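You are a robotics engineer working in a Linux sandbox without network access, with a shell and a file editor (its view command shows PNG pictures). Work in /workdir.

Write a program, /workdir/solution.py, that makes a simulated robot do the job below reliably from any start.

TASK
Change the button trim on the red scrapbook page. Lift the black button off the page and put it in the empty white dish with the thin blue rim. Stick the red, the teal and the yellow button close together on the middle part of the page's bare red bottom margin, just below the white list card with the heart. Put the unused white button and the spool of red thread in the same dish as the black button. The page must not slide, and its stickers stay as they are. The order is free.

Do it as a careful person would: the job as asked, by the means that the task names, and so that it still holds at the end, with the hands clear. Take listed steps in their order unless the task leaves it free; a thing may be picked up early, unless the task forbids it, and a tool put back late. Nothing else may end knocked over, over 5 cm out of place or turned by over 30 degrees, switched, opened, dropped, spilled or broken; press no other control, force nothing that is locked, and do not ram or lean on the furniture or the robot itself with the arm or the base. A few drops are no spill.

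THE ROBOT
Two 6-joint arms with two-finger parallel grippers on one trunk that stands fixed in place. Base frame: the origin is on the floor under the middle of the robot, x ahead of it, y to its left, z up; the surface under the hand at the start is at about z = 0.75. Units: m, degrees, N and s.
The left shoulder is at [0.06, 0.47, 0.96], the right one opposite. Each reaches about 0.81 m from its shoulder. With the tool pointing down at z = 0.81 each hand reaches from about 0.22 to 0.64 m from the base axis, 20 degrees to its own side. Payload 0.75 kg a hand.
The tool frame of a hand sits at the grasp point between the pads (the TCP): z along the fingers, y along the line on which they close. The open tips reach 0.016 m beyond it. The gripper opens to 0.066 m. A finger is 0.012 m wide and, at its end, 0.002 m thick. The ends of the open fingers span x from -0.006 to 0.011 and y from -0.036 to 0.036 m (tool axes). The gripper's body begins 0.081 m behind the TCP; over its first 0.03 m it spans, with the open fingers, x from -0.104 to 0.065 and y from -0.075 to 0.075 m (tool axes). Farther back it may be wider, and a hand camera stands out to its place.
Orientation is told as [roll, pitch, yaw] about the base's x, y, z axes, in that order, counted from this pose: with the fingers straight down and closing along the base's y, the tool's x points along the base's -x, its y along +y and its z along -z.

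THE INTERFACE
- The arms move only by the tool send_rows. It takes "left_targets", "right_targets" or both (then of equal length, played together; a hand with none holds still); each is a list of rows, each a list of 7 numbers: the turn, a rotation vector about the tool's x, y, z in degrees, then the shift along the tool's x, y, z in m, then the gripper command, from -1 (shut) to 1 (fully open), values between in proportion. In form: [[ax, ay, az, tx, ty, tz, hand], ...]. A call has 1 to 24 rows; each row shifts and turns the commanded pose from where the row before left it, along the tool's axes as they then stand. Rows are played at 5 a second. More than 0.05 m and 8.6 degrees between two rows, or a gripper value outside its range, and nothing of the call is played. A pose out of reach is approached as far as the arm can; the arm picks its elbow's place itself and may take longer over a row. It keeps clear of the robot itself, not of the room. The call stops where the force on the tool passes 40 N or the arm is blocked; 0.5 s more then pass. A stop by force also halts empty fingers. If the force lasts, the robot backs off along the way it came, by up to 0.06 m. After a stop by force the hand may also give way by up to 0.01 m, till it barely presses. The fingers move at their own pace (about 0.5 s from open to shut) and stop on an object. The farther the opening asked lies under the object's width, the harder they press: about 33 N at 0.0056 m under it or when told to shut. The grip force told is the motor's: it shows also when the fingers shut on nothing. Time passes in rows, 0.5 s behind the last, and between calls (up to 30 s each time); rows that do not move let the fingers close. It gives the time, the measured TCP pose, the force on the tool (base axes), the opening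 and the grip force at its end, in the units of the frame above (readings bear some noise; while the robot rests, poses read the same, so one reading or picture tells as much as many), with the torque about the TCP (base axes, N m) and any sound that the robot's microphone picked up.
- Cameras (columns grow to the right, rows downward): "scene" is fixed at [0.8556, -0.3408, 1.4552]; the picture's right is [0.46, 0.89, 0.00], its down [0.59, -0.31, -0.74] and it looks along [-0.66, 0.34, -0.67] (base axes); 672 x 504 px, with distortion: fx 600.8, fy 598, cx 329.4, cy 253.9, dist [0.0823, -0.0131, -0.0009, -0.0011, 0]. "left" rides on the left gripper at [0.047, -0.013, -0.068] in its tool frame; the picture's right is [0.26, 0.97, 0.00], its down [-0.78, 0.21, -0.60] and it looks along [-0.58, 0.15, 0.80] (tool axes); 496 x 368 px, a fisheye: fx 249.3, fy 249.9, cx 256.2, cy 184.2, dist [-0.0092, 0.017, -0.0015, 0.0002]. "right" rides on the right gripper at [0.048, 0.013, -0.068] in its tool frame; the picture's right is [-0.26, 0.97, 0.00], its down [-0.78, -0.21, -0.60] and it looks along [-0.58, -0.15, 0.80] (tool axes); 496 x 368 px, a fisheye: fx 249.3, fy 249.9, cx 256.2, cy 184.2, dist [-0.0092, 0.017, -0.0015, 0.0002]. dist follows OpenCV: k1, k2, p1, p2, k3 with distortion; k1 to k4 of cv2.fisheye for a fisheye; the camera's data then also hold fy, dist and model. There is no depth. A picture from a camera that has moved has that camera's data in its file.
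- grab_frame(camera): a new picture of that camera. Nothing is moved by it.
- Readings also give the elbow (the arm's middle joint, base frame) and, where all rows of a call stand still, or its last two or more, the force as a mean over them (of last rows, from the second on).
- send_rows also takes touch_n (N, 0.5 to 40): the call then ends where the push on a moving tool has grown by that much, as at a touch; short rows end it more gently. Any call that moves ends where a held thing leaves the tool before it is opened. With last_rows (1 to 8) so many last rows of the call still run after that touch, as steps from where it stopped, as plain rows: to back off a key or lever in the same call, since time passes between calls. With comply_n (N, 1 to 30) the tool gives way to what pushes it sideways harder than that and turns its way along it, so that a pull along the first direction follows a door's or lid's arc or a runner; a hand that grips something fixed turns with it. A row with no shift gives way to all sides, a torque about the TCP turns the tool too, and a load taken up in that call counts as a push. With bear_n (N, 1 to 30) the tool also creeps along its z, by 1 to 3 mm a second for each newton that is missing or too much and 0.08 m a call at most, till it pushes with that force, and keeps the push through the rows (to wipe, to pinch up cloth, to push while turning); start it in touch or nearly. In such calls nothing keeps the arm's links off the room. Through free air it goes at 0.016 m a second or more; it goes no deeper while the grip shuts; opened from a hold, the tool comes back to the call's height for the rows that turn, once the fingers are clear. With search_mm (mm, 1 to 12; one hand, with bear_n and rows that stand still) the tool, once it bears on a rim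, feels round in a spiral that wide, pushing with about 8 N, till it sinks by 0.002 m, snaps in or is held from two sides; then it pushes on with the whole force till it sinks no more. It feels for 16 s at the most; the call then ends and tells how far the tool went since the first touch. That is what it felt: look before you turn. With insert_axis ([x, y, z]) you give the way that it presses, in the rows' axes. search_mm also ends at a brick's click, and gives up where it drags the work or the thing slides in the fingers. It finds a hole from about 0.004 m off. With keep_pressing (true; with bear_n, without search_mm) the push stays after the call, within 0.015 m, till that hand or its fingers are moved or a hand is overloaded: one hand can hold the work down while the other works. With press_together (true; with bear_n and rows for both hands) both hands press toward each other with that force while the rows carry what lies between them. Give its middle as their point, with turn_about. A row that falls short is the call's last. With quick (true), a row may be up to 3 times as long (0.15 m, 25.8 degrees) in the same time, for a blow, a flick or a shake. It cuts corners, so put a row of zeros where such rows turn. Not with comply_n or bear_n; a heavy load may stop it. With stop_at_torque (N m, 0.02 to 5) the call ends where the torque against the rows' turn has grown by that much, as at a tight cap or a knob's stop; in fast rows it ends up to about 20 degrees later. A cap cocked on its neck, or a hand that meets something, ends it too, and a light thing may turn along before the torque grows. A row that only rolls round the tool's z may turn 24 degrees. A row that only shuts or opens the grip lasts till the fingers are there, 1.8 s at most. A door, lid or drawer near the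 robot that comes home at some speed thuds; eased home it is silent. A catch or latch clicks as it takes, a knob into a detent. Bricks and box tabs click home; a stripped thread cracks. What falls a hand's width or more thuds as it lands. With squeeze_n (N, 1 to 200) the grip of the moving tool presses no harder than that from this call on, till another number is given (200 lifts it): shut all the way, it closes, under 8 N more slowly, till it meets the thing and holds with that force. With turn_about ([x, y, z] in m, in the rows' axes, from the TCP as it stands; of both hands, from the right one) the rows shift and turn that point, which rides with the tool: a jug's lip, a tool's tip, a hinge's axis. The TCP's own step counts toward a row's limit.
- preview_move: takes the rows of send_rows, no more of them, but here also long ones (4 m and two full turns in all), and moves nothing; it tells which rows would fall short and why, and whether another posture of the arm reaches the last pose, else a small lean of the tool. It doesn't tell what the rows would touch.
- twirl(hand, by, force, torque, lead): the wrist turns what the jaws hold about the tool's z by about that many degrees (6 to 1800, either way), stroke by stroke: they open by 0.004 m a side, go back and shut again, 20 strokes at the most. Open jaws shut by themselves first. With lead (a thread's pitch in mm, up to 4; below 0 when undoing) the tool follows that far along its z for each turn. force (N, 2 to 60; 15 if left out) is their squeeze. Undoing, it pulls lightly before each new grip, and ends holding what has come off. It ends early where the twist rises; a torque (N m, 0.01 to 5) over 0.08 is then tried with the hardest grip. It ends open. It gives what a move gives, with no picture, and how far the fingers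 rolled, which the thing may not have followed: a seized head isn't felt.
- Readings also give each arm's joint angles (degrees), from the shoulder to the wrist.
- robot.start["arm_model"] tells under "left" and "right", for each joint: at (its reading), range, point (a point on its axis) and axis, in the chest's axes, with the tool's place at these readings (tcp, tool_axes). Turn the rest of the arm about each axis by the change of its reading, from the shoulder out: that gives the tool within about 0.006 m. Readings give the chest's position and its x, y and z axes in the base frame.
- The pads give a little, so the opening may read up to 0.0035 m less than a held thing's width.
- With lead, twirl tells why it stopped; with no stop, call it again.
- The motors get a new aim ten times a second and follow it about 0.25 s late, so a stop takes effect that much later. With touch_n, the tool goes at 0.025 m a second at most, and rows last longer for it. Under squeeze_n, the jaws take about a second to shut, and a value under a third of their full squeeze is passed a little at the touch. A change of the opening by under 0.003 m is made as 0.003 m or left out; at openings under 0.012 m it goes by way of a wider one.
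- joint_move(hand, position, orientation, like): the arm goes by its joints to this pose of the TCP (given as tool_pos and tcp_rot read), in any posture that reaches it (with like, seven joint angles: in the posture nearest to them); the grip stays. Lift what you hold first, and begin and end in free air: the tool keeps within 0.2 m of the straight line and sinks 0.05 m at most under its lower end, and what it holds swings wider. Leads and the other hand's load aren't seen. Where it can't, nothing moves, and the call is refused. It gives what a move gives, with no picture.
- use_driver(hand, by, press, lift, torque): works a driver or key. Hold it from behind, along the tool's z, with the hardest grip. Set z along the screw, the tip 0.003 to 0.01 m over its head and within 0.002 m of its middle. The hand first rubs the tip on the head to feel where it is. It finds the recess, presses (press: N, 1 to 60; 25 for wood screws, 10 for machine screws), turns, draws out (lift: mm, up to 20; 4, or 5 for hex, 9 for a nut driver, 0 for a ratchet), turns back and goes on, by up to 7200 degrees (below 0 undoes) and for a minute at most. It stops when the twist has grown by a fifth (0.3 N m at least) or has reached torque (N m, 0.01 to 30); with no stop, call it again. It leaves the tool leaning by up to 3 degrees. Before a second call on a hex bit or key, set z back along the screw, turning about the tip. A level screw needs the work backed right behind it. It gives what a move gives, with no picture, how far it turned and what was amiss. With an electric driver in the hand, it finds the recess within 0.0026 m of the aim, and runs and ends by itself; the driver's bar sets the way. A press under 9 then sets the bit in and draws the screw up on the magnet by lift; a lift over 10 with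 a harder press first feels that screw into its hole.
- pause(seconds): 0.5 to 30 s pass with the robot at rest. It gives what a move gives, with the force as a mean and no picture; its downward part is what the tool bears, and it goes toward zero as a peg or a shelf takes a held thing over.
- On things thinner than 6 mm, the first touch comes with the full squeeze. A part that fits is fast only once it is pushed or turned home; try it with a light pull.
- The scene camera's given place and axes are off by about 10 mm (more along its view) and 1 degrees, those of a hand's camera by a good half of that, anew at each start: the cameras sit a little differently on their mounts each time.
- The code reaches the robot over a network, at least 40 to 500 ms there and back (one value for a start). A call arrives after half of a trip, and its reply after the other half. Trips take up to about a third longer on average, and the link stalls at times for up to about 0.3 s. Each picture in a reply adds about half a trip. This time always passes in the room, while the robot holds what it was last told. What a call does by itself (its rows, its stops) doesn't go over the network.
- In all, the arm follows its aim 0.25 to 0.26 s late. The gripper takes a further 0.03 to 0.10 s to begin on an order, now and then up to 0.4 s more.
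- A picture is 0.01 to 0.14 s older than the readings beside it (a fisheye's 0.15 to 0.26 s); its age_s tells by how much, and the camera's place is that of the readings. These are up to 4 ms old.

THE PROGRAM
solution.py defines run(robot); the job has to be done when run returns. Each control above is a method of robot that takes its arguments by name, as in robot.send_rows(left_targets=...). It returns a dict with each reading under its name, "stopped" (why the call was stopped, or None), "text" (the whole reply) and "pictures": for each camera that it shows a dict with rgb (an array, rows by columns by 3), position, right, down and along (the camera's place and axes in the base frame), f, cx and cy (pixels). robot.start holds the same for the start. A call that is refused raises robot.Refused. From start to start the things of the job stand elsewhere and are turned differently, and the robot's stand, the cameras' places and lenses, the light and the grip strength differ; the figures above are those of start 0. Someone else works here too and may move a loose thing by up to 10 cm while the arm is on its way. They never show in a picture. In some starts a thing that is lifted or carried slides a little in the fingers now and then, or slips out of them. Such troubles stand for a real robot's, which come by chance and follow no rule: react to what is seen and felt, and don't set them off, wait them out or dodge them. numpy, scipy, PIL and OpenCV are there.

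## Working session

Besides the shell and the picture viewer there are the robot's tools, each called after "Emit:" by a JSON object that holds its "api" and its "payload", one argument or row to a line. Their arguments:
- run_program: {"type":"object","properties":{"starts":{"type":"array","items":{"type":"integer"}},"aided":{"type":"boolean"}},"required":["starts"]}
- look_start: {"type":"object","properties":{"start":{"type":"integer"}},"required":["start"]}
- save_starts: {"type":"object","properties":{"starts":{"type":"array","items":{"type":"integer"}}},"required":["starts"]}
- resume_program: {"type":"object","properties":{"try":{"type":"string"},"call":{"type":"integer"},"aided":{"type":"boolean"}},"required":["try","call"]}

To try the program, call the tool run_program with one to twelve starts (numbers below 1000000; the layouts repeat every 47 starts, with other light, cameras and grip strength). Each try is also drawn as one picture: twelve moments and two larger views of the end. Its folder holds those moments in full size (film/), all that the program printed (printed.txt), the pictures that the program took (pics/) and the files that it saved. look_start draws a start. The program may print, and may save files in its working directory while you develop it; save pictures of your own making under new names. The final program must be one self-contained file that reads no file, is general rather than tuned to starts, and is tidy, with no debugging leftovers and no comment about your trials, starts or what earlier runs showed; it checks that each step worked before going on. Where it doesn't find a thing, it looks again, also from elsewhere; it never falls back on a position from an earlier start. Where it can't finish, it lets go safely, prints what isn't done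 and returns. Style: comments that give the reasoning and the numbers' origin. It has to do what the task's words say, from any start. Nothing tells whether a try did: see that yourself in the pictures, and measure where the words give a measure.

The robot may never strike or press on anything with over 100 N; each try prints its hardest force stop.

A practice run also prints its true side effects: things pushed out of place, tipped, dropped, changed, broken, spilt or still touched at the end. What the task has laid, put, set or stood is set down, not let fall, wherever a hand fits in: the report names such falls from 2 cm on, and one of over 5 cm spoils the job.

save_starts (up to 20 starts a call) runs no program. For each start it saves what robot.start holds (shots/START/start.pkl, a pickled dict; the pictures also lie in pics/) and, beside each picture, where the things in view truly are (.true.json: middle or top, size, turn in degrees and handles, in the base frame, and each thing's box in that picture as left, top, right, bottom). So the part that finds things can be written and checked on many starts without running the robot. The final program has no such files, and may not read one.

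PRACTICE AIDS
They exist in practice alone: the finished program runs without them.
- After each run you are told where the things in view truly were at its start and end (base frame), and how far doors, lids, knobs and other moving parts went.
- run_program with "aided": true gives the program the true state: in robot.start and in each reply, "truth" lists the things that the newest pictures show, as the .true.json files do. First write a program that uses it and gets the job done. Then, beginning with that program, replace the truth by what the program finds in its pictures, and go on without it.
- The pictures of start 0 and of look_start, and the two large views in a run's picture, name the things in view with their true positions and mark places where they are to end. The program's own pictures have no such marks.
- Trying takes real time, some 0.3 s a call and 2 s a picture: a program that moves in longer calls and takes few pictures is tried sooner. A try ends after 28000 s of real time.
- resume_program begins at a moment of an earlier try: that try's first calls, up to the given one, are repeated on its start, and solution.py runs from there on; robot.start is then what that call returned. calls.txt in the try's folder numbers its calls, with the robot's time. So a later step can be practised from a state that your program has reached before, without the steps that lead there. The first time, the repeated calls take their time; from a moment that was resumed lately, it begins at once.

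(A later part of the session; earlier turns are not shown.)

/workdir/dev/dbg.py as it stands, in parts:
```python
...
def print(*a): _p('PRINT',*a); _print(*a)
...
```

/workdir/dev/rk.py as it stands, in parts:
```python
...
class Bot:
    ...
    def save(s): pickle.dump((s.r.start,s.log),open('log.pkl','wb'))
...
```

Emit:
{"api": "run_program", "payload": {
  "starts": [168850,683169,740718,893491,816745,846104,116115,452259,315222,840185]
}}

```text
start 168850: the program ran to its end; ended at 538 s after 292 calls; force stops 0; side effects: none; picture: runs/045_start168850/film.png
truly, at the start (base frame, m): self-adhesive button middle [0.571, 0.025, 0.754], turned -70.0 degrees; bead dish middle [0.297, 0.03, 0.762], turned 150.0 degrees; self-adhesive button middle [0.226, 0.206, 0.753], turned 71.0 degrees; page bottom margin top [0.518, 0.004, 0.75], turned -95.0 degrees; self-adhesive button middle [0.412, 0.224, 0.753], turned -13.0 degrees; self-adhesive button middle [0.345, -0.079, 0.753], turned -13.0 degrees; self-adhesive button middle [0.403, -0.127, 0.753], turned 56.0 degrees; thread spool middle [0.265, -0.152, 0.771], turned 24.0 degrees; film strip paper middle [0.543, 0.29, 0.75], its own corners [[0.516, 0.298, 0.75], [0.527, 0.266, 0.75], [0.57, 0.281, 0.75], [0.56, 0.313, 0.75]], 100% lying open; black paper offcut middle [0.516, 0.336, 0.75], its own corners [[0.475, 0.342, 0.75], [0.508, 0.301, 0.75], [0.554, 0.325, 0.75], [0.526, 0.377, 0.75]], 100% lying open; paper camera middle [0.543, 0.312, 0.752], its own corners [[0.525, 0.334, 0.752], [0.514, 0.308, 0.752], [0.561, 0.289, 0.752], [0.572, 0.315, 0.753]], 100% lying open; paper pennant middle [0.546, 0.317, 0.752], its own corners [[0.533, 0.317, 0.752], [0.533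, 0.315, 0.752], [0.564, 0.305, 0.753], [0.554, 0.331, 0.752]], 100% lying open; paper word strip middle [0.51, 0.364, 0.751], its own corners [[0.508, 0.378, 0.751], [0.507, 0.35, 0.751], [0.512, 0.349, 0.751], [0.513, 0.378, 0.751]], 100% lying open; paper label middle [0.519, 0.358, 0.752], its own corners [[0.519, 0.372, 0.752], [0.514, 0.345, 0.752], [0.519, 0.343, 0.752], [0.524, 0.371, 0.752]], 100% lying open; short piece of twine middle [0.591, 0.037, 0.753]; paper film frame middle [0.582, 0.306, 0.753], its own corners [[0.567, 0.311, 0.752], [0.571, 0.294, 0.752], [0.596, 0.301, 0.753], [0.592, 0.319, 0.753]], 100% lying open
truly, at the end (base frame, m): self-adhesive button middle [0.317, 0.043, 0.76], turned -175.0 degrees; bead dish middle [0.297, 0.03, 0.762], turned 150.0 degrees; self-adhesive button middle [0.521, 0.035, 0.753], turned 114.0 degrees; page bottom margin top [0.517, 0.005, 0.75], turned -95.0 degrees; self-adhesive button middle [0.516, -0.026, 0.753], turned 13.0 degrees; self-adhesive button middle [0.519, 0.004, 0.753], turned 26.0 degrees; self-adhesive button middle [0.31, 0.016, 0.761], turned 74.0 degrees; thread spool middle [0.279, 0.041, 0.779], turned 29.0 degrees; paper word strip middle [0.51, 0.364, 0.751], its own corners [[0.508, 0.378, 0.751], [0.507, 0.35, 0.751], [0.512, 0.349, 0.751], [0.513, 0.378, 0.751]], 100% lying open; paper label middle [0.519, 0.358, 0.752], its own corners [[0.519, 0.372, 0.752], [0.514, 0.345, 0.752], [0.519, 0.343, 0.752], [0.524, 0.371, 0.752]], 100% lying open; black paper offcut middle [0.516, 0.336, 0.75], its own corners [[0.475, 0.342, 0.75], [0.508, 0.301, 0.75], [0.554, 0.325, 0.75], [0.526, 0.377, 0.75]], 100% lying open; starry paper card middle [0.538, 0.376, 0.751], its own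 corners [[0.517, 0.411, 0.751], [0.513, 0.336, 0.751], [0.56, 0.341, 0.752], [0.562, 0.416, 0.752]], 100% lying open; white tape roll middle [0.545, 0.368, 0.757], turned -90.0 degrees; seat ticket middle [0.542, 0.361, 0.752], its own corners [[0.53, 0.383, 0.752], [0.536, 0.336, 0.752], [0.552, 0.339, 0.752], [0.551, 0.386, 0.752]], 100% lying open; paper ticket middle [0.545, 0.369, 0.752], its own corners [[0.526, 0.377, 0.752], [0.545, 0.347, 0.752], [0.564, 0.36, 0.753], [0.544, 0.39, 0.752]], 100% lying open; paper camera middle [0.543, 0.312, 0.752], its own corners [[0.525, 0.334, 0.752], [0.514, 0.308, 0.752], [0.561, 0.289, 0.752], [0.572, 0.315, 0.753]], 100% lying open
The job is done.

start 683169: the program ran to its end; ended at 517 s after 266 calls; force stops 0; side effects: none; picture: runs/045_start683169/film.png
truly, at the start (base frame, m): self-adhesive button middle [0.571, 0.025, 0.754], turned -70.0 degrees; bead dish middle [0.284, -0.011, 0.762], turned -103.0 degrees; self-adhesive button middle [0.27, 0.259, 0.753], turned 146.0 degrees; page bottom margin top [0.518, 0.004, 0.75], turned -95.0 degrees; self-adhesive button middle [0.398, 0.189, 0.753], turned -6.0 degrees; self-adhesive button middle [0.352, -0.136, 0.753], turned 5.0 degrees; self-adhesive button middle [0.385, -0.337, 0.753], turned 148.0 degrees; thread spool middle [0.321, -0.259, 0.771], turned -123.0 degrees; ticket booth sticker middle [0.633, -0.131, 0.756], turned -90.0 degrees; long piece of twine middle [0.628, -0.081, 0.755]; short piece of twine middle [0.591, 0.037, 0.753]; film strip paper middle [0.543, 0.29, 0.75], its own corners [[0.516, 0.298, 0.75], [0.527, 0.266, 0.75], [0.57, 0.281, 0.75], [0.56, 0.313, 0.75]], 100% lying open; scrapbook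 page middle [0.646, -0.02, 0.752], turned -95.0 degrees; paper camera middle [0.543, 0.312, 0.752], its own corners [[0.525, 0.334, 0.752], [0.514, 0.308, 0.752], [0.561, 0.289, 0.752], [0.572, 0.315, 0.753]], 100% lying open; black paper offcut middle [0.516, 0.336, 0.75], its own corners [[0.475, 0.342, 0.75], [0.508, 0.301, 0.75], [0.554, 0.325, 0.75], [0.526, 0.377, 0.75]], 100% lying open; heart sticker middle [0.603, 0.0, 0.752], turned -90.0 degrees
truly, at the end (base frame, m): self-adhesive button middle [0.302, 0.002, 0.76], turned -176.0 degrees; bead dish middle [0.284, -0.011, 0.762], turned -103.0 degrees; self-adhesive button middle [0.522, 0.034, 0.753], turned -179.0 degrees; page bottom margin top [0.518, 0.004, 0.75], turned -95.0 degrees; self-adhesive button middle [0.519, -0.025, 0.753], turned 26.0 degrees; self-adhesive button middle [0.519, 0.006, 0.753], turned -35.0 degrees; self-adhesive button middle [0.299, -0.024, 0.761], turned 175.0 degrees; thread spool middle [0.267, 0.002, 0.779], turned -109.0 degrees; card strip middle [0.53, -0.615, 0.75], turned -93.0 degrees
The job is done.

start 740718: the program ran to its end; ended at 568 s after 336 calls; force stops 0; side effects: none; picture: runs/045_start740718/film.png
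truly, at the start (base frame, m): self-adhesive button middle [0.571, 0.075, 0.754], turned -70.0 degrees; bead dish middle [0.265, 0.009, 0.762], turned 65.0 degrees; self-adhesive button middle [0.299, 0.151, 0.753], turned -70.0 degrees; page bottom margin top [0.518, 0.054, 0.75], turned -95.0 degrees; self-adhesive button middle [0.354, 0.137, 0.753], turned 64.0 degrees; self-adhesive button middle [0.37, -0.045, 0.753], turned -173.0 degrees; self-adhesive button middle [0.386, -0.128, 0.753], turned 95.0 degrees; thread spool middle [0.238, -0.195, 0.771], turned -47.0 degrees; ticket booth sticker middle [0.633, -0.081, 0.756], turned -90.0 degrees; long piece of twine middle [0.628, -0.031, 0.755]; scrapbook page middle [0.646, 0.03, 0.752], turned -95.0 degrees; heart sticker middle [0.603, 0.05, 0.752], turned -90.0 degrees; short piece of twine middle [0.591, 0.087, 0.753]; card middle [0.71, -0.33, 0.75], turned -86.0 degrees
truly, at the end (base frame, m): self-adhesive button middle [0.282, 0.024, 0.76], turned 176.0 degrees; bead dish middle [0.265, 0.009, 0.762], turned 65.0 degrees; self-adhesive button middle [0.522, 0.089, 0.753], turned -39.0 degrees; page bottom margin top [0.517, 0.055, 0.75], turned -95.0 degrees; self-adhesive button middle [0.514, 0.029, 0.753], turned 95.0 degrees; self-adhesive button middle [0.517, 0.057, 0.753], turned -157.0 degrees; self-adhesive button middle [0.28, -0.004, 0.761], turned 118.0 degrees; thread spool middle [0.25, 0.016, 0.779], turned -53.0 degrees; paper word strip middle [0.51, 0.414, 0.751], its own corners [[0.508, 0.428, 0.751], [0.507, 0.4, 0.751], [0.512, 0.399, 0.751], [0.513, 0.428, 0.751]], 100% lying open; paper label middle [0.519, 0.408, 0.752], its own corners [[0.519, 0.422, 0.752],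 [0.514, 0.395, 0.752], [0.519, 0.393, 0.752], [0.524, 0.421, 0.752]], 100% lying open; black paper offcut middle [0.516, 0.386, 0.75], its own corners [[0.475, 0.392, 0.75], [0.508, 0.351, 0.75], [0.554, 0.375, 0.75], [0.526, 0.427, 0.75]], 100% lying open; starry paper card middle [0.538, 0.426, 0.751], its own corners [[0.517, 0.461, 0.751], [0.513, 0.386, 0.751], [0.56, 0.391, 0.752], [0.562, 0.466, 0.752]], 100% lying open; white tape roll middle [0.545, 0.418, 0.757], turned -90.0 degrees; seat ticket middle [0.542, 0.411, 0.752], its own corners [[0.53, 0.433, 0.752], [0.536, 0.386, 0.752], [0.552, 0.389, 0.752], [0.551, 0.436, 0.752]], 100% lying open; paper ticket middle [0.545, 0.419, 0.752], its own corners [[0.526, 0.427, 0.752], [0.546, 0.397, 0.752], [0.564, 0.41, 0.753], [0.544, 0.44, 0.752]], 100% lying open; paper camera middle [0.543, 0.362, 0.752], its own corners [[0.525, 0.384, 0.752], [0.514, 0.358, 0.752], [0.561, 0.339, 0.752], [0.572, 0.365, 0.753]], 100% lying open
the teal button has been moved
The job is done.

start 893491: the program ran to its end; ended at 408 s after 232 calls; force stops 0; side effects: none; picture: runs/045_start893491/film.png
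truly, at the start (base frame, m): self-adhesive button middle [0.571, 0.075, 0.754], turned -70.0 degrees; bead dish middle [0.271, 0.024, 0.762], turned -106.0 degrees; self-adhesive button middle [0.347, 0.205, 0.753], turned -11.0 degrees; page bottom margin top [0.518, 0.054, 0.75], turned -95.0 degrees; self-adhesive button middle [0.428, 0.282, 0.753], turned 43.0 degrees; self-adhesive button middle [0.401, -0.006, 0.753], turned -24.0 degrees; self-adhesive button middle [0.381, -0.116, 0.753], turned -175.0 degrees; thread spool middle [0.408, -0.17, 0.771], turned 56.0 degrees; film strip paper middle [0.543, 0.34, 0.75], its own corners [[0.516, 0.348, 0.75], [0.527, 0.316, 0.75], [0.57, 0.331, 0.75], [0.56, 0.363, 0.75]], 100% lying open; paper camera middle [0.543, 0.362, 0.752], its own corners [[0.525, 0.384, 0.752], [0.514, 0.358, 0.752], [0.561, 0.339, 0.752], [0.572, 0.365, 0.753]], 100% lying open; black paper offcut middle [0.516, 0.386, 0.75], its own corners [[0.475, 0.392, 0.75], [0.508, 0.351, 0.75], [0.554, 0.375, 0.75], [0.526, 0.427, 0.75]], 100% lying open; paper pennant middle [0.546, 0.367, 0.752], its own corners [[0.533, 0.367, 0.752], [0.533, 0.365, 0.752], [0.564, 0.355, 0.753], [0.554, 0.381, 0.752]], 100% lying open; paper film frame middle [0.582, 0.356, 0.753], its own corners [[0.567, 0.361, 0.752], [0.571, 0.344, 0.752], [0.596, 0.351, 0.753], [0.592, 0.369, 0.753]], 100% lying open; seat ticket middle [0.542, 0.411, 0.752], its own corners [[0.53, 0.433, 0.752], [0.536, 0.386, 0.752], [0.552, 0.389, 0.752], [0.551, 0.436, 0.752]], 100% lying open; white tape roll middle [0.545, 0.418, 0.757], turned -90.0 degrees; round paper tag middle [0.577, 0.379, 0.753], its own corners [[0.558, 0.398, 0.752], [0.557, 0.358, 0.753], [0.597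, 0.36, 0.754], [0.597, 0.401, 0.753]], 100% lying open
truly, at the end (base frame, m): self-adhesive button middle [0.289, 0.039, 0.76], turned 174.0 degrees; bead dish middle [0.271, 0.024, 0.762], turned -106.0 degrees; self-adhesive button middle [0.519, 0.088, 0.753], turned -16.0 degrees; page bottom margin top [0.518, 0.054, 0.75], turned -95.0 degrees; self-adhesive button middle [0.515, 0.028, 0.753], turned 58.0 degrees; self-adhesive button middle [0.518, 0.057, 0.753], turned -12.0 degrees; self-adhesive button middle [0.284, 0.009, 0.761], turned 178.0 degrees; thread spool middle [0.258, 0.033, 0.779], turned 82.0 degrees; black paper offcut middle [0.516, 0.386, 0.75], its own corners [[0.475, 0.392, 0.75], [0.508, 0.351, 0.75], [0.554, 0.375, 0.75], [0.526, 0.427, 0.75]], 100% lying open; starry paper card middle [0.538, 0.426, 0.751], its own corners [[0.517, 0.461, 0.751], [0.513, 0.386, 0.751], [0.56, 0.391, 0.752], [0.562, 0.466, 0.752]], 100% lying open; white tape roll middle [0.545, 0.418, 0.757], turned -90.0 degrees; seat ticket middle [0.542, 0.411, 0.752], its own corners [[0.53, 0.433, 0.752], [0.536, 0.386, 0.752], [0.552, 0.389, 0.752], [0.551, 0.436, 0.752]], 100% lying open; paper ticket middle [0.545, 0.419, 0.752], its own corners [[0.526, 0.427, 0.752], [0.546, 0.397, 0.752], [0.564, 0.41, 0.753], [0.544, 0.44, 0.752]], 100% lying open; paper camera middle [0.543, 0.362, 0.752], its own corners [[0.525, 0.384, 0.752], [0.514, 0.358, 0.752], [0.561, 0.339, 0.752], [0.572, 0.365, 0.753]], 100% lying open; paper clock face middle [0.545, 0.366, 0.751], its own corners [[0.531, 0.379, 0.751], [0.531, 0.351, 0.751], [0.56, 0.352, 0.752], [0.56, 0.381, 0.752]], 100% lying open; paper pennant middle [0.546, 0.367, 0.752], its own corners [[0.533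, 0.367, 0.752], [0.533, 0.365, 0.752], [0.564, 0.355, 0.753], [0.554, 0.381, 0.752]], 100% lying open
The job is done.

start 816745: the program ran to its end; ended at 545 s after 313 calls; force stops 0; side effects: none; picture: runs/045_start816745/film.png
truly, at the start (base frame, m): self-adhesive button middle [0.571, 0.025, 0.754], turned -70.0 degrees; bead dish middle [0.297, 0.03, 0.762], turned 150.0 degrees; self-adhesive button middle [0.226, 0.206, 0.753], turned 71.0 degrees; page bottom margin top [0.518, 0.005, 0.75], turned -95.0 degrees; self-adhesive button middle [0.412, 0.224, 0.753], turned -13.0 degrees; self-adhesive button middle [0.345, -0.079, 0.753], turned -13.0 degrees; self-adhesive button middle [0.403, -0.127, 0.753], turned 56.0 degrees; thread spool middle [0.265, -0.152, 0.771], turned 24.0 degrees; film strip paper middle [0.543, 0.29, 0.75], its own corners [[0.516, 0.298, 0.75], [0.527, 0.266, 0.75], [0.57, 0.281, 0.75], [0.56, 0.314, 0.75]], 100% lying open; short piece of twine middle [0.591, 0.037, 0.753]; paper camera middle [0.543, 0.312, 0.752], its own corners [[0.525, 0.334, 0.752], [0.514, 0.308, 0.752], [0.561, 0.29, 0.752], [0.572, 0.315, 0.753]], 100% lying open; black paper offcut middle [0.516, 0.336, 0.75], its own corners [[0.475, 0.343, 0.75], [0.508, 0.301, 0.75], [0.554, 0.325, 0.75], [0.526, 0.377, 0.75]], 100% lying open; paper pennant middle [0.546, 0.317, 0.752], its own corners [[0.533, 0.317, 0.752], [0.533, 0.315, 0.752], [0.563, 0.305, 0.753], [0.554, 0.331, 0.752]], 100% lying open; heart sticker middle [0.603, 0.0, 0.752], turned -90.0 degrees; paper label middle [0.519, 0.358, 0.752], its own corners [[0.519, 0.372, 0.752], [0.514, 0.345, 0.752], [0.519, 0.343, 0.752], [0.524, 0.371, 0.752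]], 100% lying open; paper word strip middle [0.51, 0.364, 0.751], its own corners [[0.508, 0.378, 0.751], [0.507, 0.35, 0.751], [0.512, 0.349, 0.751], [0.513, 0.378, 0.751]], 100% lying open
truly, at the end (base frame, m): self-adhesive button middle [0.315, 0.046, 0.761], turned 180.0 degrees; bead dish middle [0.297, 0.03, 0.762], turned 150.0 degrees; self-adhesive button middle [0.523, 0.038, 0.753], turned 117.0 degrees; page bottom margin top [0.519, 0.006, 0.75], turned -96.0 degrees; self-adhesive button middle [0.519, -0.023, 0.753], turned 15.0 degrees; self-adhesive button middle [0.522, 0.007, 0.753], turned 28.0 degrees; self-adhesive button middle [0.311, 0.017, 0.761], turned 82.0 degrees; thread spool middle [0.286, 0.044, 0.779], turned 21.0 degrees; paper word strip middle [0.51, 0.364, 0.751], its own corners [[0.508, 0.378, 0.751], [0.507, 0.35, 0.751], [0.512, 0.349, 0.751], [0.513, 0.378, 0.751]], 100% lying open; paper label middle [0.519, 0.358, 0.752], its own corners [[0.519, 0.372, 0.752], [0.514, 0.345, 0.752], [0.519, 0.343, 0.752], [0.524, 0.371, 0.752]], 100% lying open; black paper offcut middle [0.516, 0.336, 0.75], its own corners [[0.475, 0.343, 0.75], [0.508, 0.301, 0.75], [0.554, 0.325, 0.75], [0.526, 0.377, 0.75]], 100% lying open; starry paper card middle [0.538, 0.376, 0.751], its own corners [[0.517, 0.411, 0.751], [0.512, 0.336, 0.751], [0.56, 0.341, 0.752], [0.562, 0.416, 0.752]], 100% lying open; white tape roll middle [0.544, 0.368, 0.757], turned -90.0 degrees; seat ticket middle [0.542, 0.361, 0.752], its own corners [[0.53, 0.383, 0.752], [0.535, 0.336, 0.752], [0.552, 0.339, 0.752], [0.551, 0.386, 0.752]], 100% lying open; paper ticket middle [0.545, 0.369, 0.752], its own corners [[0.526, 0.377, 0.752], [0.545, 0.347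, 0.752], [0.564, 0.36, 0.753], [0.544, 0.39, 0.752]], 100% lying open; paper camera middle [0.543, 0.312, 0.752], its own corners [[0.525, 0.334, 0.752], [0.514, 0.308, 0.752], [0.561, 0.29, 0.752], [0.572, 0.315, 0.753]], 100% lying open
The job is done.

start 846104: the program ran to its end; ended at 487 s after 267 calls; force stops 0; side effects: none; picture: runs/045_start846104/film.png
truly, at the start (base frame, m): self-adhesive button middle [0.571, 0.125, 0.754], turned -70.0 degrees; bead dish middle [0.358, 0.075, 0.762], turned 141.0 degrees; self-adhesive button middle [0.227, 0.264, 0.753], turned -51.0 degrees; page bottom margin top [0.518, 0.104, 0.75], turned -95.0 degrees; self-adhesive button middle [0.328, 0.262, 0.753], turned -145.0 degrees; self-adhesive button middle [0.425, -0.034, 0.753], turned 174.0 degrees; self-adhesive button middle [0.361, -0.139, 0.753], turned 70.0 degrees; thread spool middle [0.223, -0.092, 0.771], turned -64.0 degrees; film strip paper middle [0.543, 0.39, 0.75], its own corners [[0.516, 0.398, 0.75], [0.527, 0.366, 0.75], [0.57, 0.381, 0.75], [0.56, 0.413, 0.75]], 100% lying open; paper camera middle [0.543, 0.412, 0.752], its own corners [[0.525, 0.434, 0.752], [0.514, 0.408, 0.752], [0.561, 0.389, 0.752], [0.572, 0.415, 0.753]], 100% lying open; paper pennant middle [0.546, 0.417, 0.752], its own corners [[0.533, 0.417, 0.752], [0.533, 0.415, 0.752], [0.564, 0.405, 0.753], [0.554, 0.431, 0.752]], 100% lying open; black paper offcut middle [0.516, 0.436, 0.75], its own corners [[0.475, 0.442, 0.75], [0.508, 0.401, 0.75], [0.554, 0.425, 0.75], [0.526, 0.477, 0.75]], 100% lying open; paper film frame middle [0.582, 0.406, 0.753], its own corners [[0.567, 0.411, 0.752], [0.571, 0.394, 0.752], [0.596,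 0.401, 0.753], [0.592, 0.419, 0.753]], 100% lying open; paper label middle [0.519, 0.458, 0.752], its own corners [[0.519, 0.472, 0.752], [0.514, 0.445, 0.752], [0.519, 0.443, 0.752], [0.524, 0.471, 0.752]], 100% lying open; paper word strip middle [0.51, 0.464, 0.751], its own corners [[0.508, 0.478, 0.751], [0.507, 0.45, 0.751], [0.512, 0.449, 0.751], [0.513, 0.478, 0.751]], 100% lying open; round paper tag middle [0.577, 0.429, 0.753], its own corners [[0.558, 0.448, 0.752], [0.558, 0.408, 0.753], [0.597, 0.41, 0.754], [0.597, 0.451, 0.753]], 100% lying open
truly, at the end (base frame, m): self-adhesive button middle [0.374, 0.092, 0.76], turned 174.0 degrees; bead dish middle [0.358, 0.075, 0.762], turned 141.0 degrees; self-adhesive button middle [0.525, 0.135, 0.753], turned -24.0 degrees; page bottom margin top [0.518, 0.105, 0.75], turned -95.0 degrees; self-adhesive button middle [0.516, 0.076, 0.753], turned -128.0 degrees; self-adhesive button middle [0.52, 0.106, 0.753], turned -171.0 degrees; self-adhesive button middle [0.373, 0.062, 0.761], turned 89.0 degrees; thread spool middle [0.344, 0.083, 0.779], turned -107.0 degrees; paper word strip middle [0.51, 0.464, 0.751], its own corners [[0.508, 0.478, 0.751], [0.507, 0.45, 0.751], [0.512, 0.449, 0.751], [0.513, 0.478, 0.751]], 100% lying open; black paper offcut middle [0.516, 0.436, 0.75], its own corners [[0.475, 0.442, 0.75], [0.508, 0.401, 0.75], [0.554, 0.425, 0.75], [0.526, 0.477, 0.75]], 100% lying open; paper label middle [0.519, 0.458, 0.752], its own corners [[0.519, 0.472, 0.752], [0.514, 0.445, 0.752], [0.519, 0.443, 0.752], [0.524, 0.471, 0.752]], 100% lying open; paper camera middle [0.543, 0.412, 0.752], its own corners [[0.525, 0.434, 0.752], [0.514, 0.408, 0.752], [0.561, 0.389, 0.752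], [0.572, 0.415, 0.753]], 100% lying open; white tape roll middle [0.545, 0.468, 0.757], turned -90.0 degrees; starry paper card middle [0.538, 0.476, 0.751], its own corners [[0.517, 0.511, 0.751], [0.513, 0.436, 0.751], [0.56, 0.441, 0.752], [0.562, 0.516, 0.752]], 100% lying open; paper clock face middle [0.545, 0.416, 0.751], its own corners [[0.531, 0.429, 0.751], [0.531, 0.401, 0.751], [0.56, 0.402, 0.752], [0.56, 0.431, 0.752]], 100% lying open; seat ticket middle [0.542, 0.461, 0.752], its own corners [[0.53, 0.483, 0.752], [0.536, 0.436, 0.752], [0.552, 0.439, 0.752], [0.551, 0.486, 0.752]], 100% lying open
The job is done.

start 116115: the program ran to its end; ended at 547 s after 285 calls; force stops 0; side effects: none; picture: runs/045_start116115/film.png
truly, at the start (base frame, m): self-adhesive button middle [0.571, 0.025, 0.754], turned -70.0 degrees; bead dish middle [0.32, 0.035, 0.762], turned 0.0 degrees; self-adhesive button middle [0.337, 0.208, 0.753], turned 151.0 degrees; page bottom margin top [0.518, 0.004, 0.75], turned -95.0 degrees; self-adhesive button middle [0.375, 0.154, 0.753], turned -56.0 degrees; self-adhesive button middle [0.354, -0.13, 0.753], turned 65.0 degrees; self-adhesive button middle [0.352, -0.188, 0.753], turned 71.0 degrees; thread spool middle [0.285, -0.253, 0.771], turned 163.0 degrees; film strip paper middle [0.543, 0.29, 0.75], its own corners [[0.516, 0.298, 0.75], [0.527, 0.266, 0.75], [0.57, 0.281, 0.75], [0.56, 0.313, 0.75]], 100% lying open; short piece of twine middle [0.591, 0.037, 0.753]; paper camera middle [0.543, 0.312, 0.752], its own corners [[0.525, 0.334, 0.752], [0.514, 0.308, 0.752], [0.561, 0.289, 0.752], [0.572, 0.315, 0.753]], 100% lying open; black paper offcut middle [0.516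, 0.336, 0.75], its own corners [[0.475, 0.342, 0.75], [0.508, 0.301, 0.75], [0.554, 0.325, 0.75], [0.526, 0.377, 0.75]], 100% lying open; ticket booth sticker middle [0.633, -0.131, 0.756], turned -90.0 degrees; paper pennant middle [0.546, 0.317, 0.752], its own corners [[0.533, 0.317, 0.752], [0.533, 0.315, 0.752], [0.564, 0.305, 0.753], [0.554, 0.331, 0.752]], 100% lying open; small paper flag middle [0.524, 0.343, 0.752], its own corners [[0.52, 0.34, 0.752], [0.52, 0.339, 0.752], [0.528, 0.336, 0.752], [0.527, 0.357, 0.752]], 100% lying open; long piece of twine middle [0.628, -0.081, 0.755]
truly, at the end (base frame, m): self-adhesive button middle [0.336, 0.051, 0.76], turned -175.0 degrees; bead dish middle [0.32, 0.035, 0.762], turned 0.0 degrees; self-adhesive button middle [0.522, 0.035, 0.753], turned 167.0 degrees; page bottom margin top [0.518, 0.006, 0.75], turned -95.0 degrees; self-adhesive button middle [0.518, -0.023, 0.753], turned -18.0 degrees; self-adhesive button middle [0.517, 0.006, 0.753], turned 29.0 degrees; self-adhesive button middle [0.334, 0.022, 0.761], turned 92.0 degrees; thread spool middle [0.302, 0.044, 0.779], turned 169.0 degrees; paper word strip middle [0.51, 0.364, 0.751], its own corners [[0.508, 0.378, 0.751], [0.507, 0.35, 0.751], [0.512, 0.349, 0.751], [0.513, 0.378, 0.751]], 100% lying open; paper label middle [0.519, 0.358, 0.752], its own corners [[0.519, 0.372, 0.752], [0.514, 0.345, 0.752], [0.519, 0.343, 0.752], [0.524, 0.371, 0.752]], 100% lying open; black paper offcut middle [0.516, 0.336, 0.75], its own corners [[0.475, 0.342, 0.75], [0.508, 0.301, 0.75], [0.554, 0.325, 0.75], [0.526, 0.377, 0.75]], 100% lying open; small paper flag middle [0.524, 0.343, 0.752], its own corners [[0.52, 0.34, 0.752], [0.52, 0.339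, 0.752], [0.528, 0.336, 0.752], [0.527, 0.357, 0.752]], 100% lying open; starry paper card middle [0.538, 0.376, 0.751], its own corners [[0.517, 0.411, 0.751], [0.513, 0.336, 0.751], [0.56, 0.341, 0.752], [0.562, 0.416, 0.752]], 100% lying open; white tape roll middle [0.545, 0.368, 0.757], turned -90.0 degrees; paper camera middle [0.543, 0.312, 0.752], its own corners [[0.525, 0.334, 0.752], [0.514, 0.308, 0.752], [0.561, 0.289, 0.752], [0.572, 0.315, 0.753]], 100% lying open; sheet of clear wrapping film middle [0.567, 0.355, 0.751], its own corners [[0.518, 0.433, 0.75], [0.499, 0.294, 0.75], [0.616, 0.275, 0.752], [0.634, 0.42, 0.753]], 100% lying open
The job is done.

start 452259: the program ran to its end; ended at 622 s after 348 calls; force stops 0; side effects: none; picture: runs/045_start452259/film.png
truly, at the start (base frame, m): self-adhesive button middle [0.571, 0.025, 0.754], turned -70.0 degrees; bead dish middle [0.32, 0.035, 0.762], turned 0.0 degrees; self-adhesive button middle [0.337, 0.208, 0.753], turned 151.0 degrees; page bottom margin top [0.518, 0.005, 0.75], turned -95.0 degrees; self-adhesive button middle [0.375, 0.154, 0.753], turned -55.0 degrees; self-adhesive button middle [0.354, -0.13, 0.753], turned 65.0 degrees; self-adhesive button middle [0.352, -0.188, 0.753], turned 71.0 degrees; thread spool middle [0.285, -0.253, 0.771], turned 163.0 degrees; film strip paper middle [0.543, 0.29, 0.75], its own corners [[0.516, 0.298, 0.75], [0.527, 0.266, 0.75], [0.57, 0.281, 0.75], [0.56, 0.314, 0.75]], 100% lying open; short piece of twine middle [0.591, 0.037, 0.753]; paper camera middle [0.543, 0.312, 0.752], its own corners [[0.525, 0.334, 0.752], [0.514, 0.308, 0.752], [0.561, 0.29, 0.752], [0.572, 0.315, 0.753]], 100%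 lying open; black paper offcut middle [0.516, 0.336, 0.75], its own corners [[0.475, 0.343, 0.75], [0.508, 0.301, 0.75], [0.554, 0.325, 0.75], [0.526, 0.377, 0.75]], 100% lying open; paper pennant middle [0.546, 0.317, 0.752], its own corners [[0.533, 0.317, 0.752], [0.533, 0.315, 0.752], [0.563, 0.305, 0.753], [0.554, 0.331, 0.752]], 100% lying open; paper label middle [0.519, 0.358, 0.752], its own corners [[0.519, 0.372, 0.752], [0.514, 0.345, 0.752], [0.519, 0.343, 0.752], [0.524, 0.371, 0.752]], 100% lying open; heart sticker middle [0.603, 0.0, 0.752], turned -90.0 degrees; ticket booth sticker middle [0.633, -0.131, 0.756], turned -90.0 degrees
truly, at the end (base frame, m): self-adhesive button middle [0.338, 0.05, 0.76], turned -176.0 degrees; bead dish middle [0.32, 0.035, 0.762], turned 0.0 degrees; self-adhesive button middle [0.523, 0.034, 0.753], turned 171.0 degrees; page bottom margin top [0.517, 0.005, 0.75], turned -95.0 degrees; self-adhesive button middle [0.515, -0.025, 0.753], turned -18.0 degrees; self-adhesive button middle [0.518, 0.005, 0.753], turned 28.0 degrees; self-adhesive button middle [0.336, 0.023, 0.761], turned 93.0 degrees; thread spool middle [0.305, 0.047, 0.779], turned 162.0 degrees; card strip middle [0.53, -0.615, 0.75], turned -93.0 degrees
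The job is done.

start 315222: the program ran to its end; ended at 903 s after 512 calls; force stops 0; side effects: none; picture: runs/045_start315222/film.png
truly, at the start (base frame, m): self-adhesive button middle [0.563, -0.174, 0.754], turned -115.0 degrees; bead dish middle [0.329, 0.06, 0.762], turned 61.0 degrees; self-adhesive button middle [0.372, 0.163, 0.753], turned -169.0 degrees; page bottom margin top [0.511, -0.151, 0.75], turned -140.0 degrees; self-adhesive button middle [0.54, 0.043, 0.753], turned 137.0 degrees; self-adhesive button middle [0.354, -0.15, 0.753], turned 133.0 degrees; self-adhesive button middle [0.33, -0.2, 0.753], turned -141.0 degrees; thread spool middle [0.323, -0.114, 0.771], turned -11.0 degrees; ticket booth sticker middle [0.496, -0.328, 0.756], turned -135.0 degrees; long piece of twine middle [0.529, -0.289, 0.755]; scrapbook page middle [0.584, -0.259, 0.752], turned -140.0 degrees; heart sticker middle [0.567, -0.214, 0.752], turned -135.0 degrees; short piece of twine middle [0.585, -0.18, 0.753]; card middle [0.375, -0.559, 0.75], turned -131.0 degrees; star sticker middle [0.709, -0.285, 0.753], turned -135.0 degrees; fairground print paper scrap middle [0.692, -0.479, 0.75], its own corners [[0.711, -0.418, 0.75], [0.637, -0.513, 0.75], [0.672, -0.541, 0.75], [0.746, -0.446, 0.75]], 100% lying open
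truly, at the end (base frame, m): self-adhesive button middle [0.347, 0.074, 0.761], turned -76.0 degrees; bead dish middle [0.329, 0.06, 0.762], turned 61.0 degrees; self-adhesive button middle [0.539, -0.132, 0.753], turned -176.0 degrees; page bottom margin top [0.511, -0.15, 0.75], turned -140.0 degrees; self-adhesive button middle [0.49, -0.172, 0.753], turned 102.0 degrees; self-adhesive button middle [0.514, -0.152, 0.753], turned 108.0 degrees; self-adhesive button middle [0.331, 0.046, 0.761], turned -134.0 degrees; thread spool middle [0.321, 0.075, 0.779], turned -25.0 degrees; card middle [0.375, -0.559, 0.75], turned -131.0 degrees; ticket booth sticker middle [0.497, -0.327, 0.756], turned -135.0 degrees; card middle [0.286, -0.64, 0.75], turned -140.0 degrees; long piece of twine middle [0.529, -0.288, 0.755]; scrapbook page middle [0.585, -0.258, 0.752], turned -140.0 degrees; press crank middle [0.294, -0.782, 0.868], turned to 0.0 degrees (shut 0.0, open 360.0); card strip middle [0.184, -0.7, 0.75], turned -133.0 degrees; heart sticker middle [0.568, -0.213, 0.752], turned -135.0 degrees
truly, parts that move: press crank turns from 0 (shut) to 360 (open) degrees: 0 at the start, 0 to 0 on the way, 0 at the end
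The job is done.

start 840185: the program ran to its end; ended at 371 s after 234 calls; force stops 0; side effects: none; picture: runs/045_start840185/film.png
truly, at the start (base frame, m): self-adhesive button middle [0.571, 0.075, 0.754], turned -70.0 degrees; bead dish middle [0.269, 0.061, 0.762], turned 22.0 degrees; self-adhesive button middle [0.216, 0.173, 0.753], turned 86.0 degrees; page bottom margin top [0.518, 0.054, 0.75], turned -95.0 degrees; self-adhesive button middle [0.381, 0.137, 0.753], turned 106.0 degrees; self-adhesive button middle [0.394, -0.068, 0.753], turned -149.0 degrees; self-adhesive button middle [0.422, -0.192, 0.753], turned -87.0 degrees; thread spool middle [0.21, -0.134, 0.771], turned 163.0 degrees; film strip paper middle [0.543, 0.34, 0.75], its own corners [[0.516, 0.348, 0.75], [0.527, 0.316, 0.75], [0.57, 0.331, 0.75], [0.56, 0.363, 0.75]], 100% lying open; black paper offcut middle [0.516, 0.386, 0.75], its own corners [[0.475, 0.392, 0.75], [0.508, 0.351, 0.75], [0.554, 0.375, 0.75], [0.526, 0.427, 0.75]], 100% lying open; paper camera middle [0.543, 0.362, 0.752], its own corners [[0.525, 0.384, 0.752], [0.514, 0.358, 0.752], [0.561, 0.339, 0.752], [0.572, 0.365, 0.753]], 100% lying open; paper pennant middle [0.546, 0.367, 0.752], its own corners [[0.533, 0.367, 0.752], [0.533, 0.365, 0.752], [0.564, 0.355, 0.753], [0.554, 0.381, 0.752]], 100% lying open; small paper flag middle [0.524, 0.393, 0.752], its own corners [[0.52, 0.39, 0.752], [0.52, 0.389, 0.752], [0.528, 0.386, 0.752], [0.527, 0.407, 0.752]], 100% lying open; paper label middle [0.519, 0.408, 0.752], its own corners [[0.519, 0.422, 0.752], [0.514, 0.395, 0.752], [0.519, 0.393, 0.752], [0.524, 0.421, 0.752]], 100% lying open; paper word strip middle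 [0.51, 0.414, 0.751], its own corners [[0.508, 0.428, 0.751], [0.507, 0.4, 0.751], [0.512, 0.399, 0.751], [0.513, 0.428, 0.751]], 100% lying open; paper film frame middle [0.582, 0.356, 0.753], its own corners [[0.567, 0.361, 0.752], [0.571, 0.344, 0.752], [0.596, 0.351, 0.753], [0.592, 0.369, 0.753]], 100% lying open
truly, at the end (base frame, m): self-adhesive button middle [0.286, 0.075, 0.76], turned 179.0 degrees; bead dish middle [0.269, 0.061, 0.762], turned 22.0 degrees; self-adhesive button middle [0.523, 0.086, 0.753], turned 149.0 degrees; page bottom margin top [0.519, 0.054, 0.75], turned -95.0 degrees; self-adhesive button middle [0.516, 0.024, 0.753], turned 131.0 degrees; self-adhesive button middle [0.519, 0.055, 0.753], turned -141.0 degrees; self-adhesive button middle [0.284, 0.048, 0.761], turned -58.0 degrees; thread spool middle [0.257, 0.066, 0.779], turned 111.0 degrees; paper word strip middle [0.51, 0.414, 0.751], its own corners [[0.508, 0.428, 0.751], [0.507, 0.4, 0.751], [0.512, 0.399, 0.751], [0.513, 0.428, 0.751]], 100% lying open; paper label middle [0.519, 0.408, 0.752], its own corners [[0.519, 0.422, 0.752], [0.514, 0.395, 0.752], [0.519, 0.393, 0.752], [0.524, 0.421, 0.752]], 100% lying open; black paper offcut middle [0.516, 0.386, 0.75], its own corners [[0.475, 0.392, 0.75], [0.508, 0.351, 0.75], [0.554, 0.375, 0.75], [0.526, 0.427, 0.75]], 100% lying open; small paper flag middle [0.524, 0.393, 0.752], its own corners [[0.52, 0.39, 0.752], [0.52, 0.389, 0.752], [0.528, 0.386, 0.752], [0.527, 0.407, 0.752]], 100% lying open; starry paper card middle [0.538, 0.426, 0.751], its own corners [[0.517, 0.461, 0.751], [0.513, 0.386, 0.751], [0.56, 0.391, 0.752], [0.562, 0.466, 0.752]], 100% lying open; white tape roll middle [0.545,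 0.418, 0.757], turned -90.0 degrees; seat ticket middle [0.542, 0.411, 0.752], its own corners [[0.53, 0.433, 0.752], [0.536, 0.386, 0.752], [0.552, 0.389, 0.752], [0.551, 0.436, 0.752]], 100% lying open; paper ticket middle [0.545, 0.419, 0.752], its own corners [[0.526, 0.427, 0.752], [0.546, 0.397, 0.752], [0.564, 0.41, 0.753], [0.544, 0.44, 0.752]], 100% lying open
The job is done.
```

```bash
cd /workdir && ls runs/045_start168850 runs/045_start168850/film && for d in runs/045_*; do echo "== $d"; head -c 600 $d/printed.txt; done; python3 dev/t29.py runs/045_* 2>&1 | tail -30
cat > dev/t30.py <<'E'
import numpy as np
R={
168850:[(0.317,0.043,0.76),(0.297,0.03),(0.521,0.035),(0.517,0.005,-95),(0.516,-0.026),(0.519,0.004),(0.31,0.016,0.761),(0.279,0.041,0.779),(0.518,0.004)],
683169:[(0.302,0.002,0.76),(0.284,-0.011),(0.522,0.034),(0.518,0.004,-95),(0.519,-0.025),(0.519,0.006),(0.299,-0.024,0.761),(0.267,0.002,0.779),(0.518,0.004)],
740718:[(0.282,0.024,0.76),(0.265,0.009),(0.522,0.089),(0.517,0.055,-95),(0.514,0.029),(0.517,0.057),(0.28,-0.004,0.761),(0.25,0.016,0.779),(0.518,0.054)],
893491:[(0.289,0.039,0.76),(0.271,0.024),(0.519,0.088),(0.518,0.054,-95),(0.515,0.028),(0.518,0.057),(0.284,0.009,0.761),(0.258,0.033,0.779),(0.518,0.054)],
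816745:[(0.315,0.046,0.761),(0.297,0.03),(0.523,0.038),(0.519,0.006,-96),(0.519,-0.023),(0.522,0.007),(0.311,0.017,0.761),(0.286,0.044,0.779),(0.518,0.005)],
846104:[(0.374,0.092,0.76),(0.358,0.075),(0.525,0.135),(0.518,0.105,-95),(0.516,0.076),(0.52,0.106),(0.373,0.062,0.761),(0.344,0.083,0.779),(0.518,0.104)],
116115:[(0.336,0.051,0.76),(0.32,0.035),(0.522,0.035),(0.518,0.006,-95),(0.518,-0.023),(0.517,0.006),(0.334,0.022,0.761),(0.302,0.044,0.779),(0.518,0.004)],
452259:[(0.338,0.05,0.76),(0.32,0.035),(0.523,0.034),(0.517,0.005,-95),(0.515,-0.025),(0.518,0.005),(0.336,0.023,0.761),(0.305,0.047,0.779),(0.518,0.005)],
315222:[(0.347,0.074,0.761),(0.329,0.06),(0.539,-0.132),(0.511,-0.15,-140),(0.49,-0.172),(0.514,-0.152),(0.331,0.046,0.761),(0.321,0.075,0.779),(0.511,-0.151)],
840185:[(0.286,0.075,0.76),(0.269,0.061),(0.523,0.086),(0.519,0.054,-95),(0.516,0.024),(0.519,0.055),(0.284,0.048,0.761),(0.257,0.066,0.779),(0.518,0.054)],
}
for s,(k,d,r,m,t,y,w,sp,m0) in R.items():
    a=np.radians(m[2]);u=np.array([np.cos(a),np.sin(a)]);v=np.array([-u[1],u[0]])
    f=lambda p:(round(1e3*(np.array(p)-m[:2])@u),round(1e3*(np.array(p)-m[:2])@v))
    g=lambda p:round(1e3*np.hypot(p[0]-d[0],p[1]-d[1]))
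    print(s,'row (along,across)',f(r),f(y),f(t),'dish',g(k),g(w),g(sp),'margin moved',round(1e3*np.hypot(m[0]-m0[0],m[1]-m0[1]),1))
E
python3 dev/t30.py
```

```text
runs/045_start168850:
calls.txt
film
film.png
pics
printed.txt
solution.py

runs/045_start168850/film:
00_0s.png
01_20s.png
02_46s.png
03_94s.png
04_118s.png
05_152s.png
06_185s.png
07_229s.png
08_286s.png
09_360s.png
10_454s.png
11_538s.png
== runs/045_start116115
The job is done.
== runs/045_start168850
The job is done.
== runs/045_start315222
The job is done.
== runs/045_start452259
The job is done.
== runs/045_start683169
The job is done.
== runs/045_start740718
the teal button has been moved
The job is done.
== runs/045_start816745
The job is done.
== runs/045_start840185
The job is done.
== runs/045_start846104
The job is done.
== runs/045_start893491
The job is done.
045_start116115 total [ 0.7  1.2 -0.1] 
045_start168850 total [-0.3  0.5  0. ] 
045_start315222 total [ 0.6  0.6 -0. ] 
045_start452259 total [-0.3  0.4  0. ] 
045_start683169 total [ 0.3 -0.5  0.1] 
045_start740718 total [-0.8  0.7  0. ] 
045_start816745 total [ 1.1  1.  -0.3] 
045_start840185 total [ 0.9 -0.4 -0. ] 
045_start846104 total [ 0.5  0.5 -0.1] 
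045_start893491 total [ 0.5 -0.5  0. ] 
168850 row (along,across) (-30, 1) (1, 2) (31, 2) dish 24 19 21 margin moved 1.4
683169 row (along,across) (-30, 1) (-2, 1) (29, 4) dish 22 20 21 margin moved 0.0
740718 row (along,across) (-34, 2) (-2, 0) (26, -1) dish 23 20 17 margin moved 1.4
893491 row (along,across) (-34, -2) (-3, 0) (26, -1) dish 23 20 16 margin moved 0.0
816745 row (along,across) (-32, 1) (-1, 3) (29, 3) dish 24 19 18 margin moved 1.4
846104 row (along,across) (-30, 4) (-1, 2) (29, 1) dish 23 20 16 margin moved 1.0
116115 row (along,across) (-29, 1) (0, -1) (29, 3) dish 23 19 20 margin moved 2.0
452259 row (along,across) (-29, 3) (0, 1) (30, 1) dish 23 20 19 margin moved 1.0
315222 row (along,across) (-33, 4) (-1, 3) (30, 3) dish 23 14 17 margin moved 1.0
840185 row (along,across) (-32, 1) (-1, 0) (30, 0) dish 22 20 13 margin moved 1.0
```

View /workdir/runs/045_start315222/film.png

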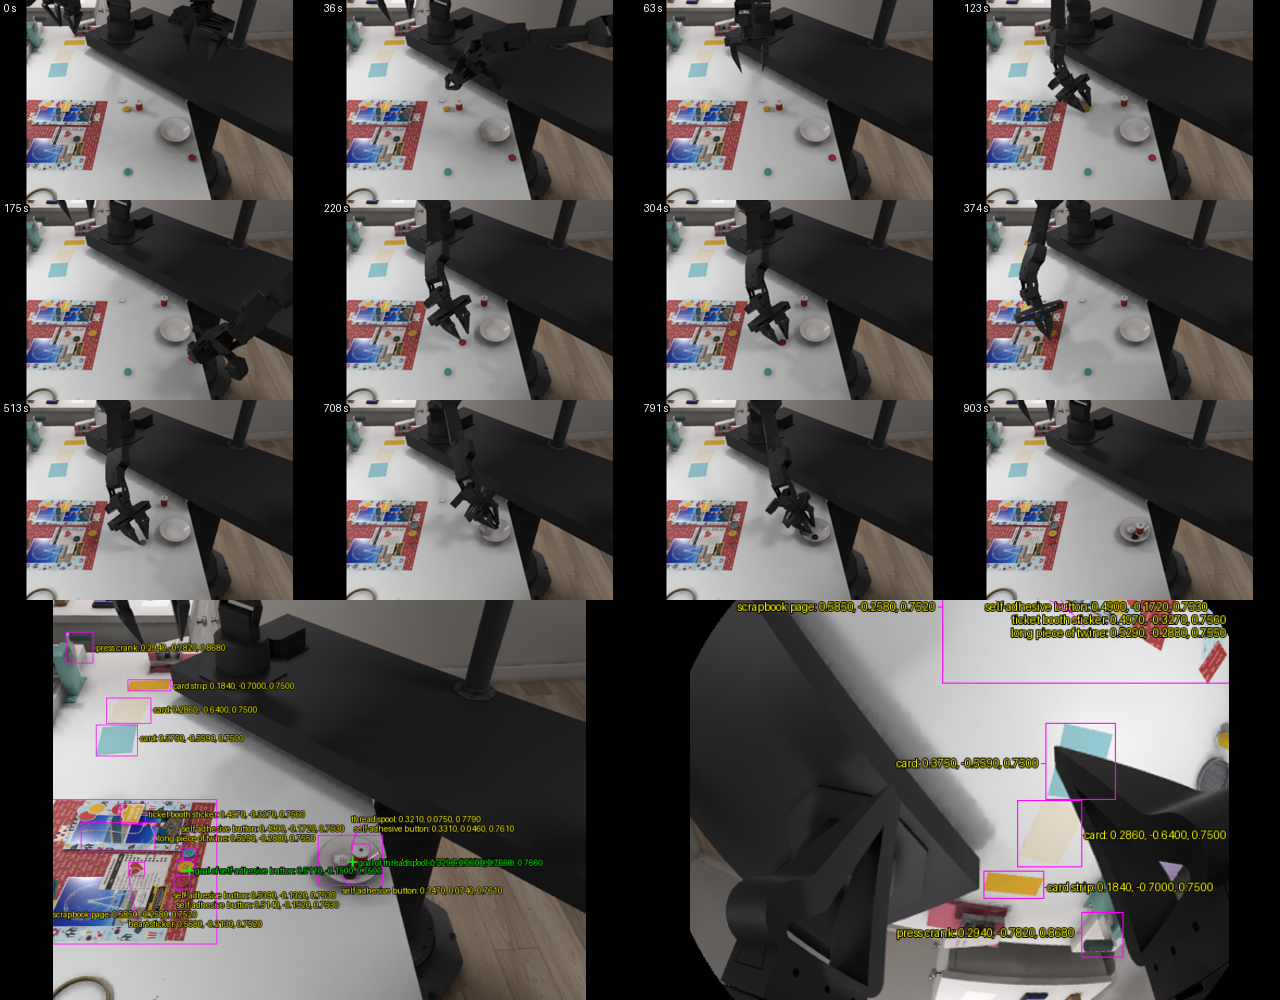

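```bash
cd /workdir && python3 - <<'E'
import glob,os
from PIL import Image, ImageDraw
ds=sorted(glob.glob('runs/045_*'))
ims=[]
for d in ds:
    f=sorted(glob.glob(d+'/film/*.png'))[-1]
    im=Image.open(f).convert('RGB'); print(d,im.size)
    w,h=im.size
    im=im.crop((0,int(h*.3),int(w*.85),h)); ImageDraw.Draw(im).text((4,4),d[-6:],fill=(255,255,0)); ims.append(im)
w,h=ims[0].size
M=Image.new('RGB',(3*w,4*h))
for i,im in enumerate(ims): M.paste(im,((i%3)*w,(i//3)*h))
M.save('pics/ends045.png'); print(M.size)
E
head -5 runs/045_start315222/calls.txt | cut -c1-250; for d in runs/045_*; do echo "== $d"; grep -o -i -E "slip[a-z]*|left the [a-z]*|thud[a-z]*|blocked|stopped[^;]*|click[a-z]*" $d/calls.txt | cut -c1-70 | sed 's/[0-9.]\+/N/g' | sort | uniq -c | sort -rn | head -5; done
```

```text
runs/045_start116115 (640, 400)
runs/045_start168850 (640, 400)
runs/045_start315222 (640, 400)
runs/045_start452259 (640, 400)
runs/045_start683169 (640, 400)
runs/045_start740718 (640, 400)
runs/045_start816745 (640, 400)
runs/045_start840185 (640, 400)
runs/045_start846104 (640, 400)
runs/045_start893491 (640, 400)
(1632, 1120)
1 3.4 s send_rows
2 6.9 s send_rows
3 10.8 s send_rows
4 14.6 s send_rows
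5 14.9 s grab_frame
== runs/045_start116115
== runs/045_start168850
== runs/045_start315222
== runs/045_start452259
== runs/045_start683169
== runs/045_start740718
== runs/045_start816745
== runs/045_start840185
== runs/045_start846104
== runs/045_start893491
```

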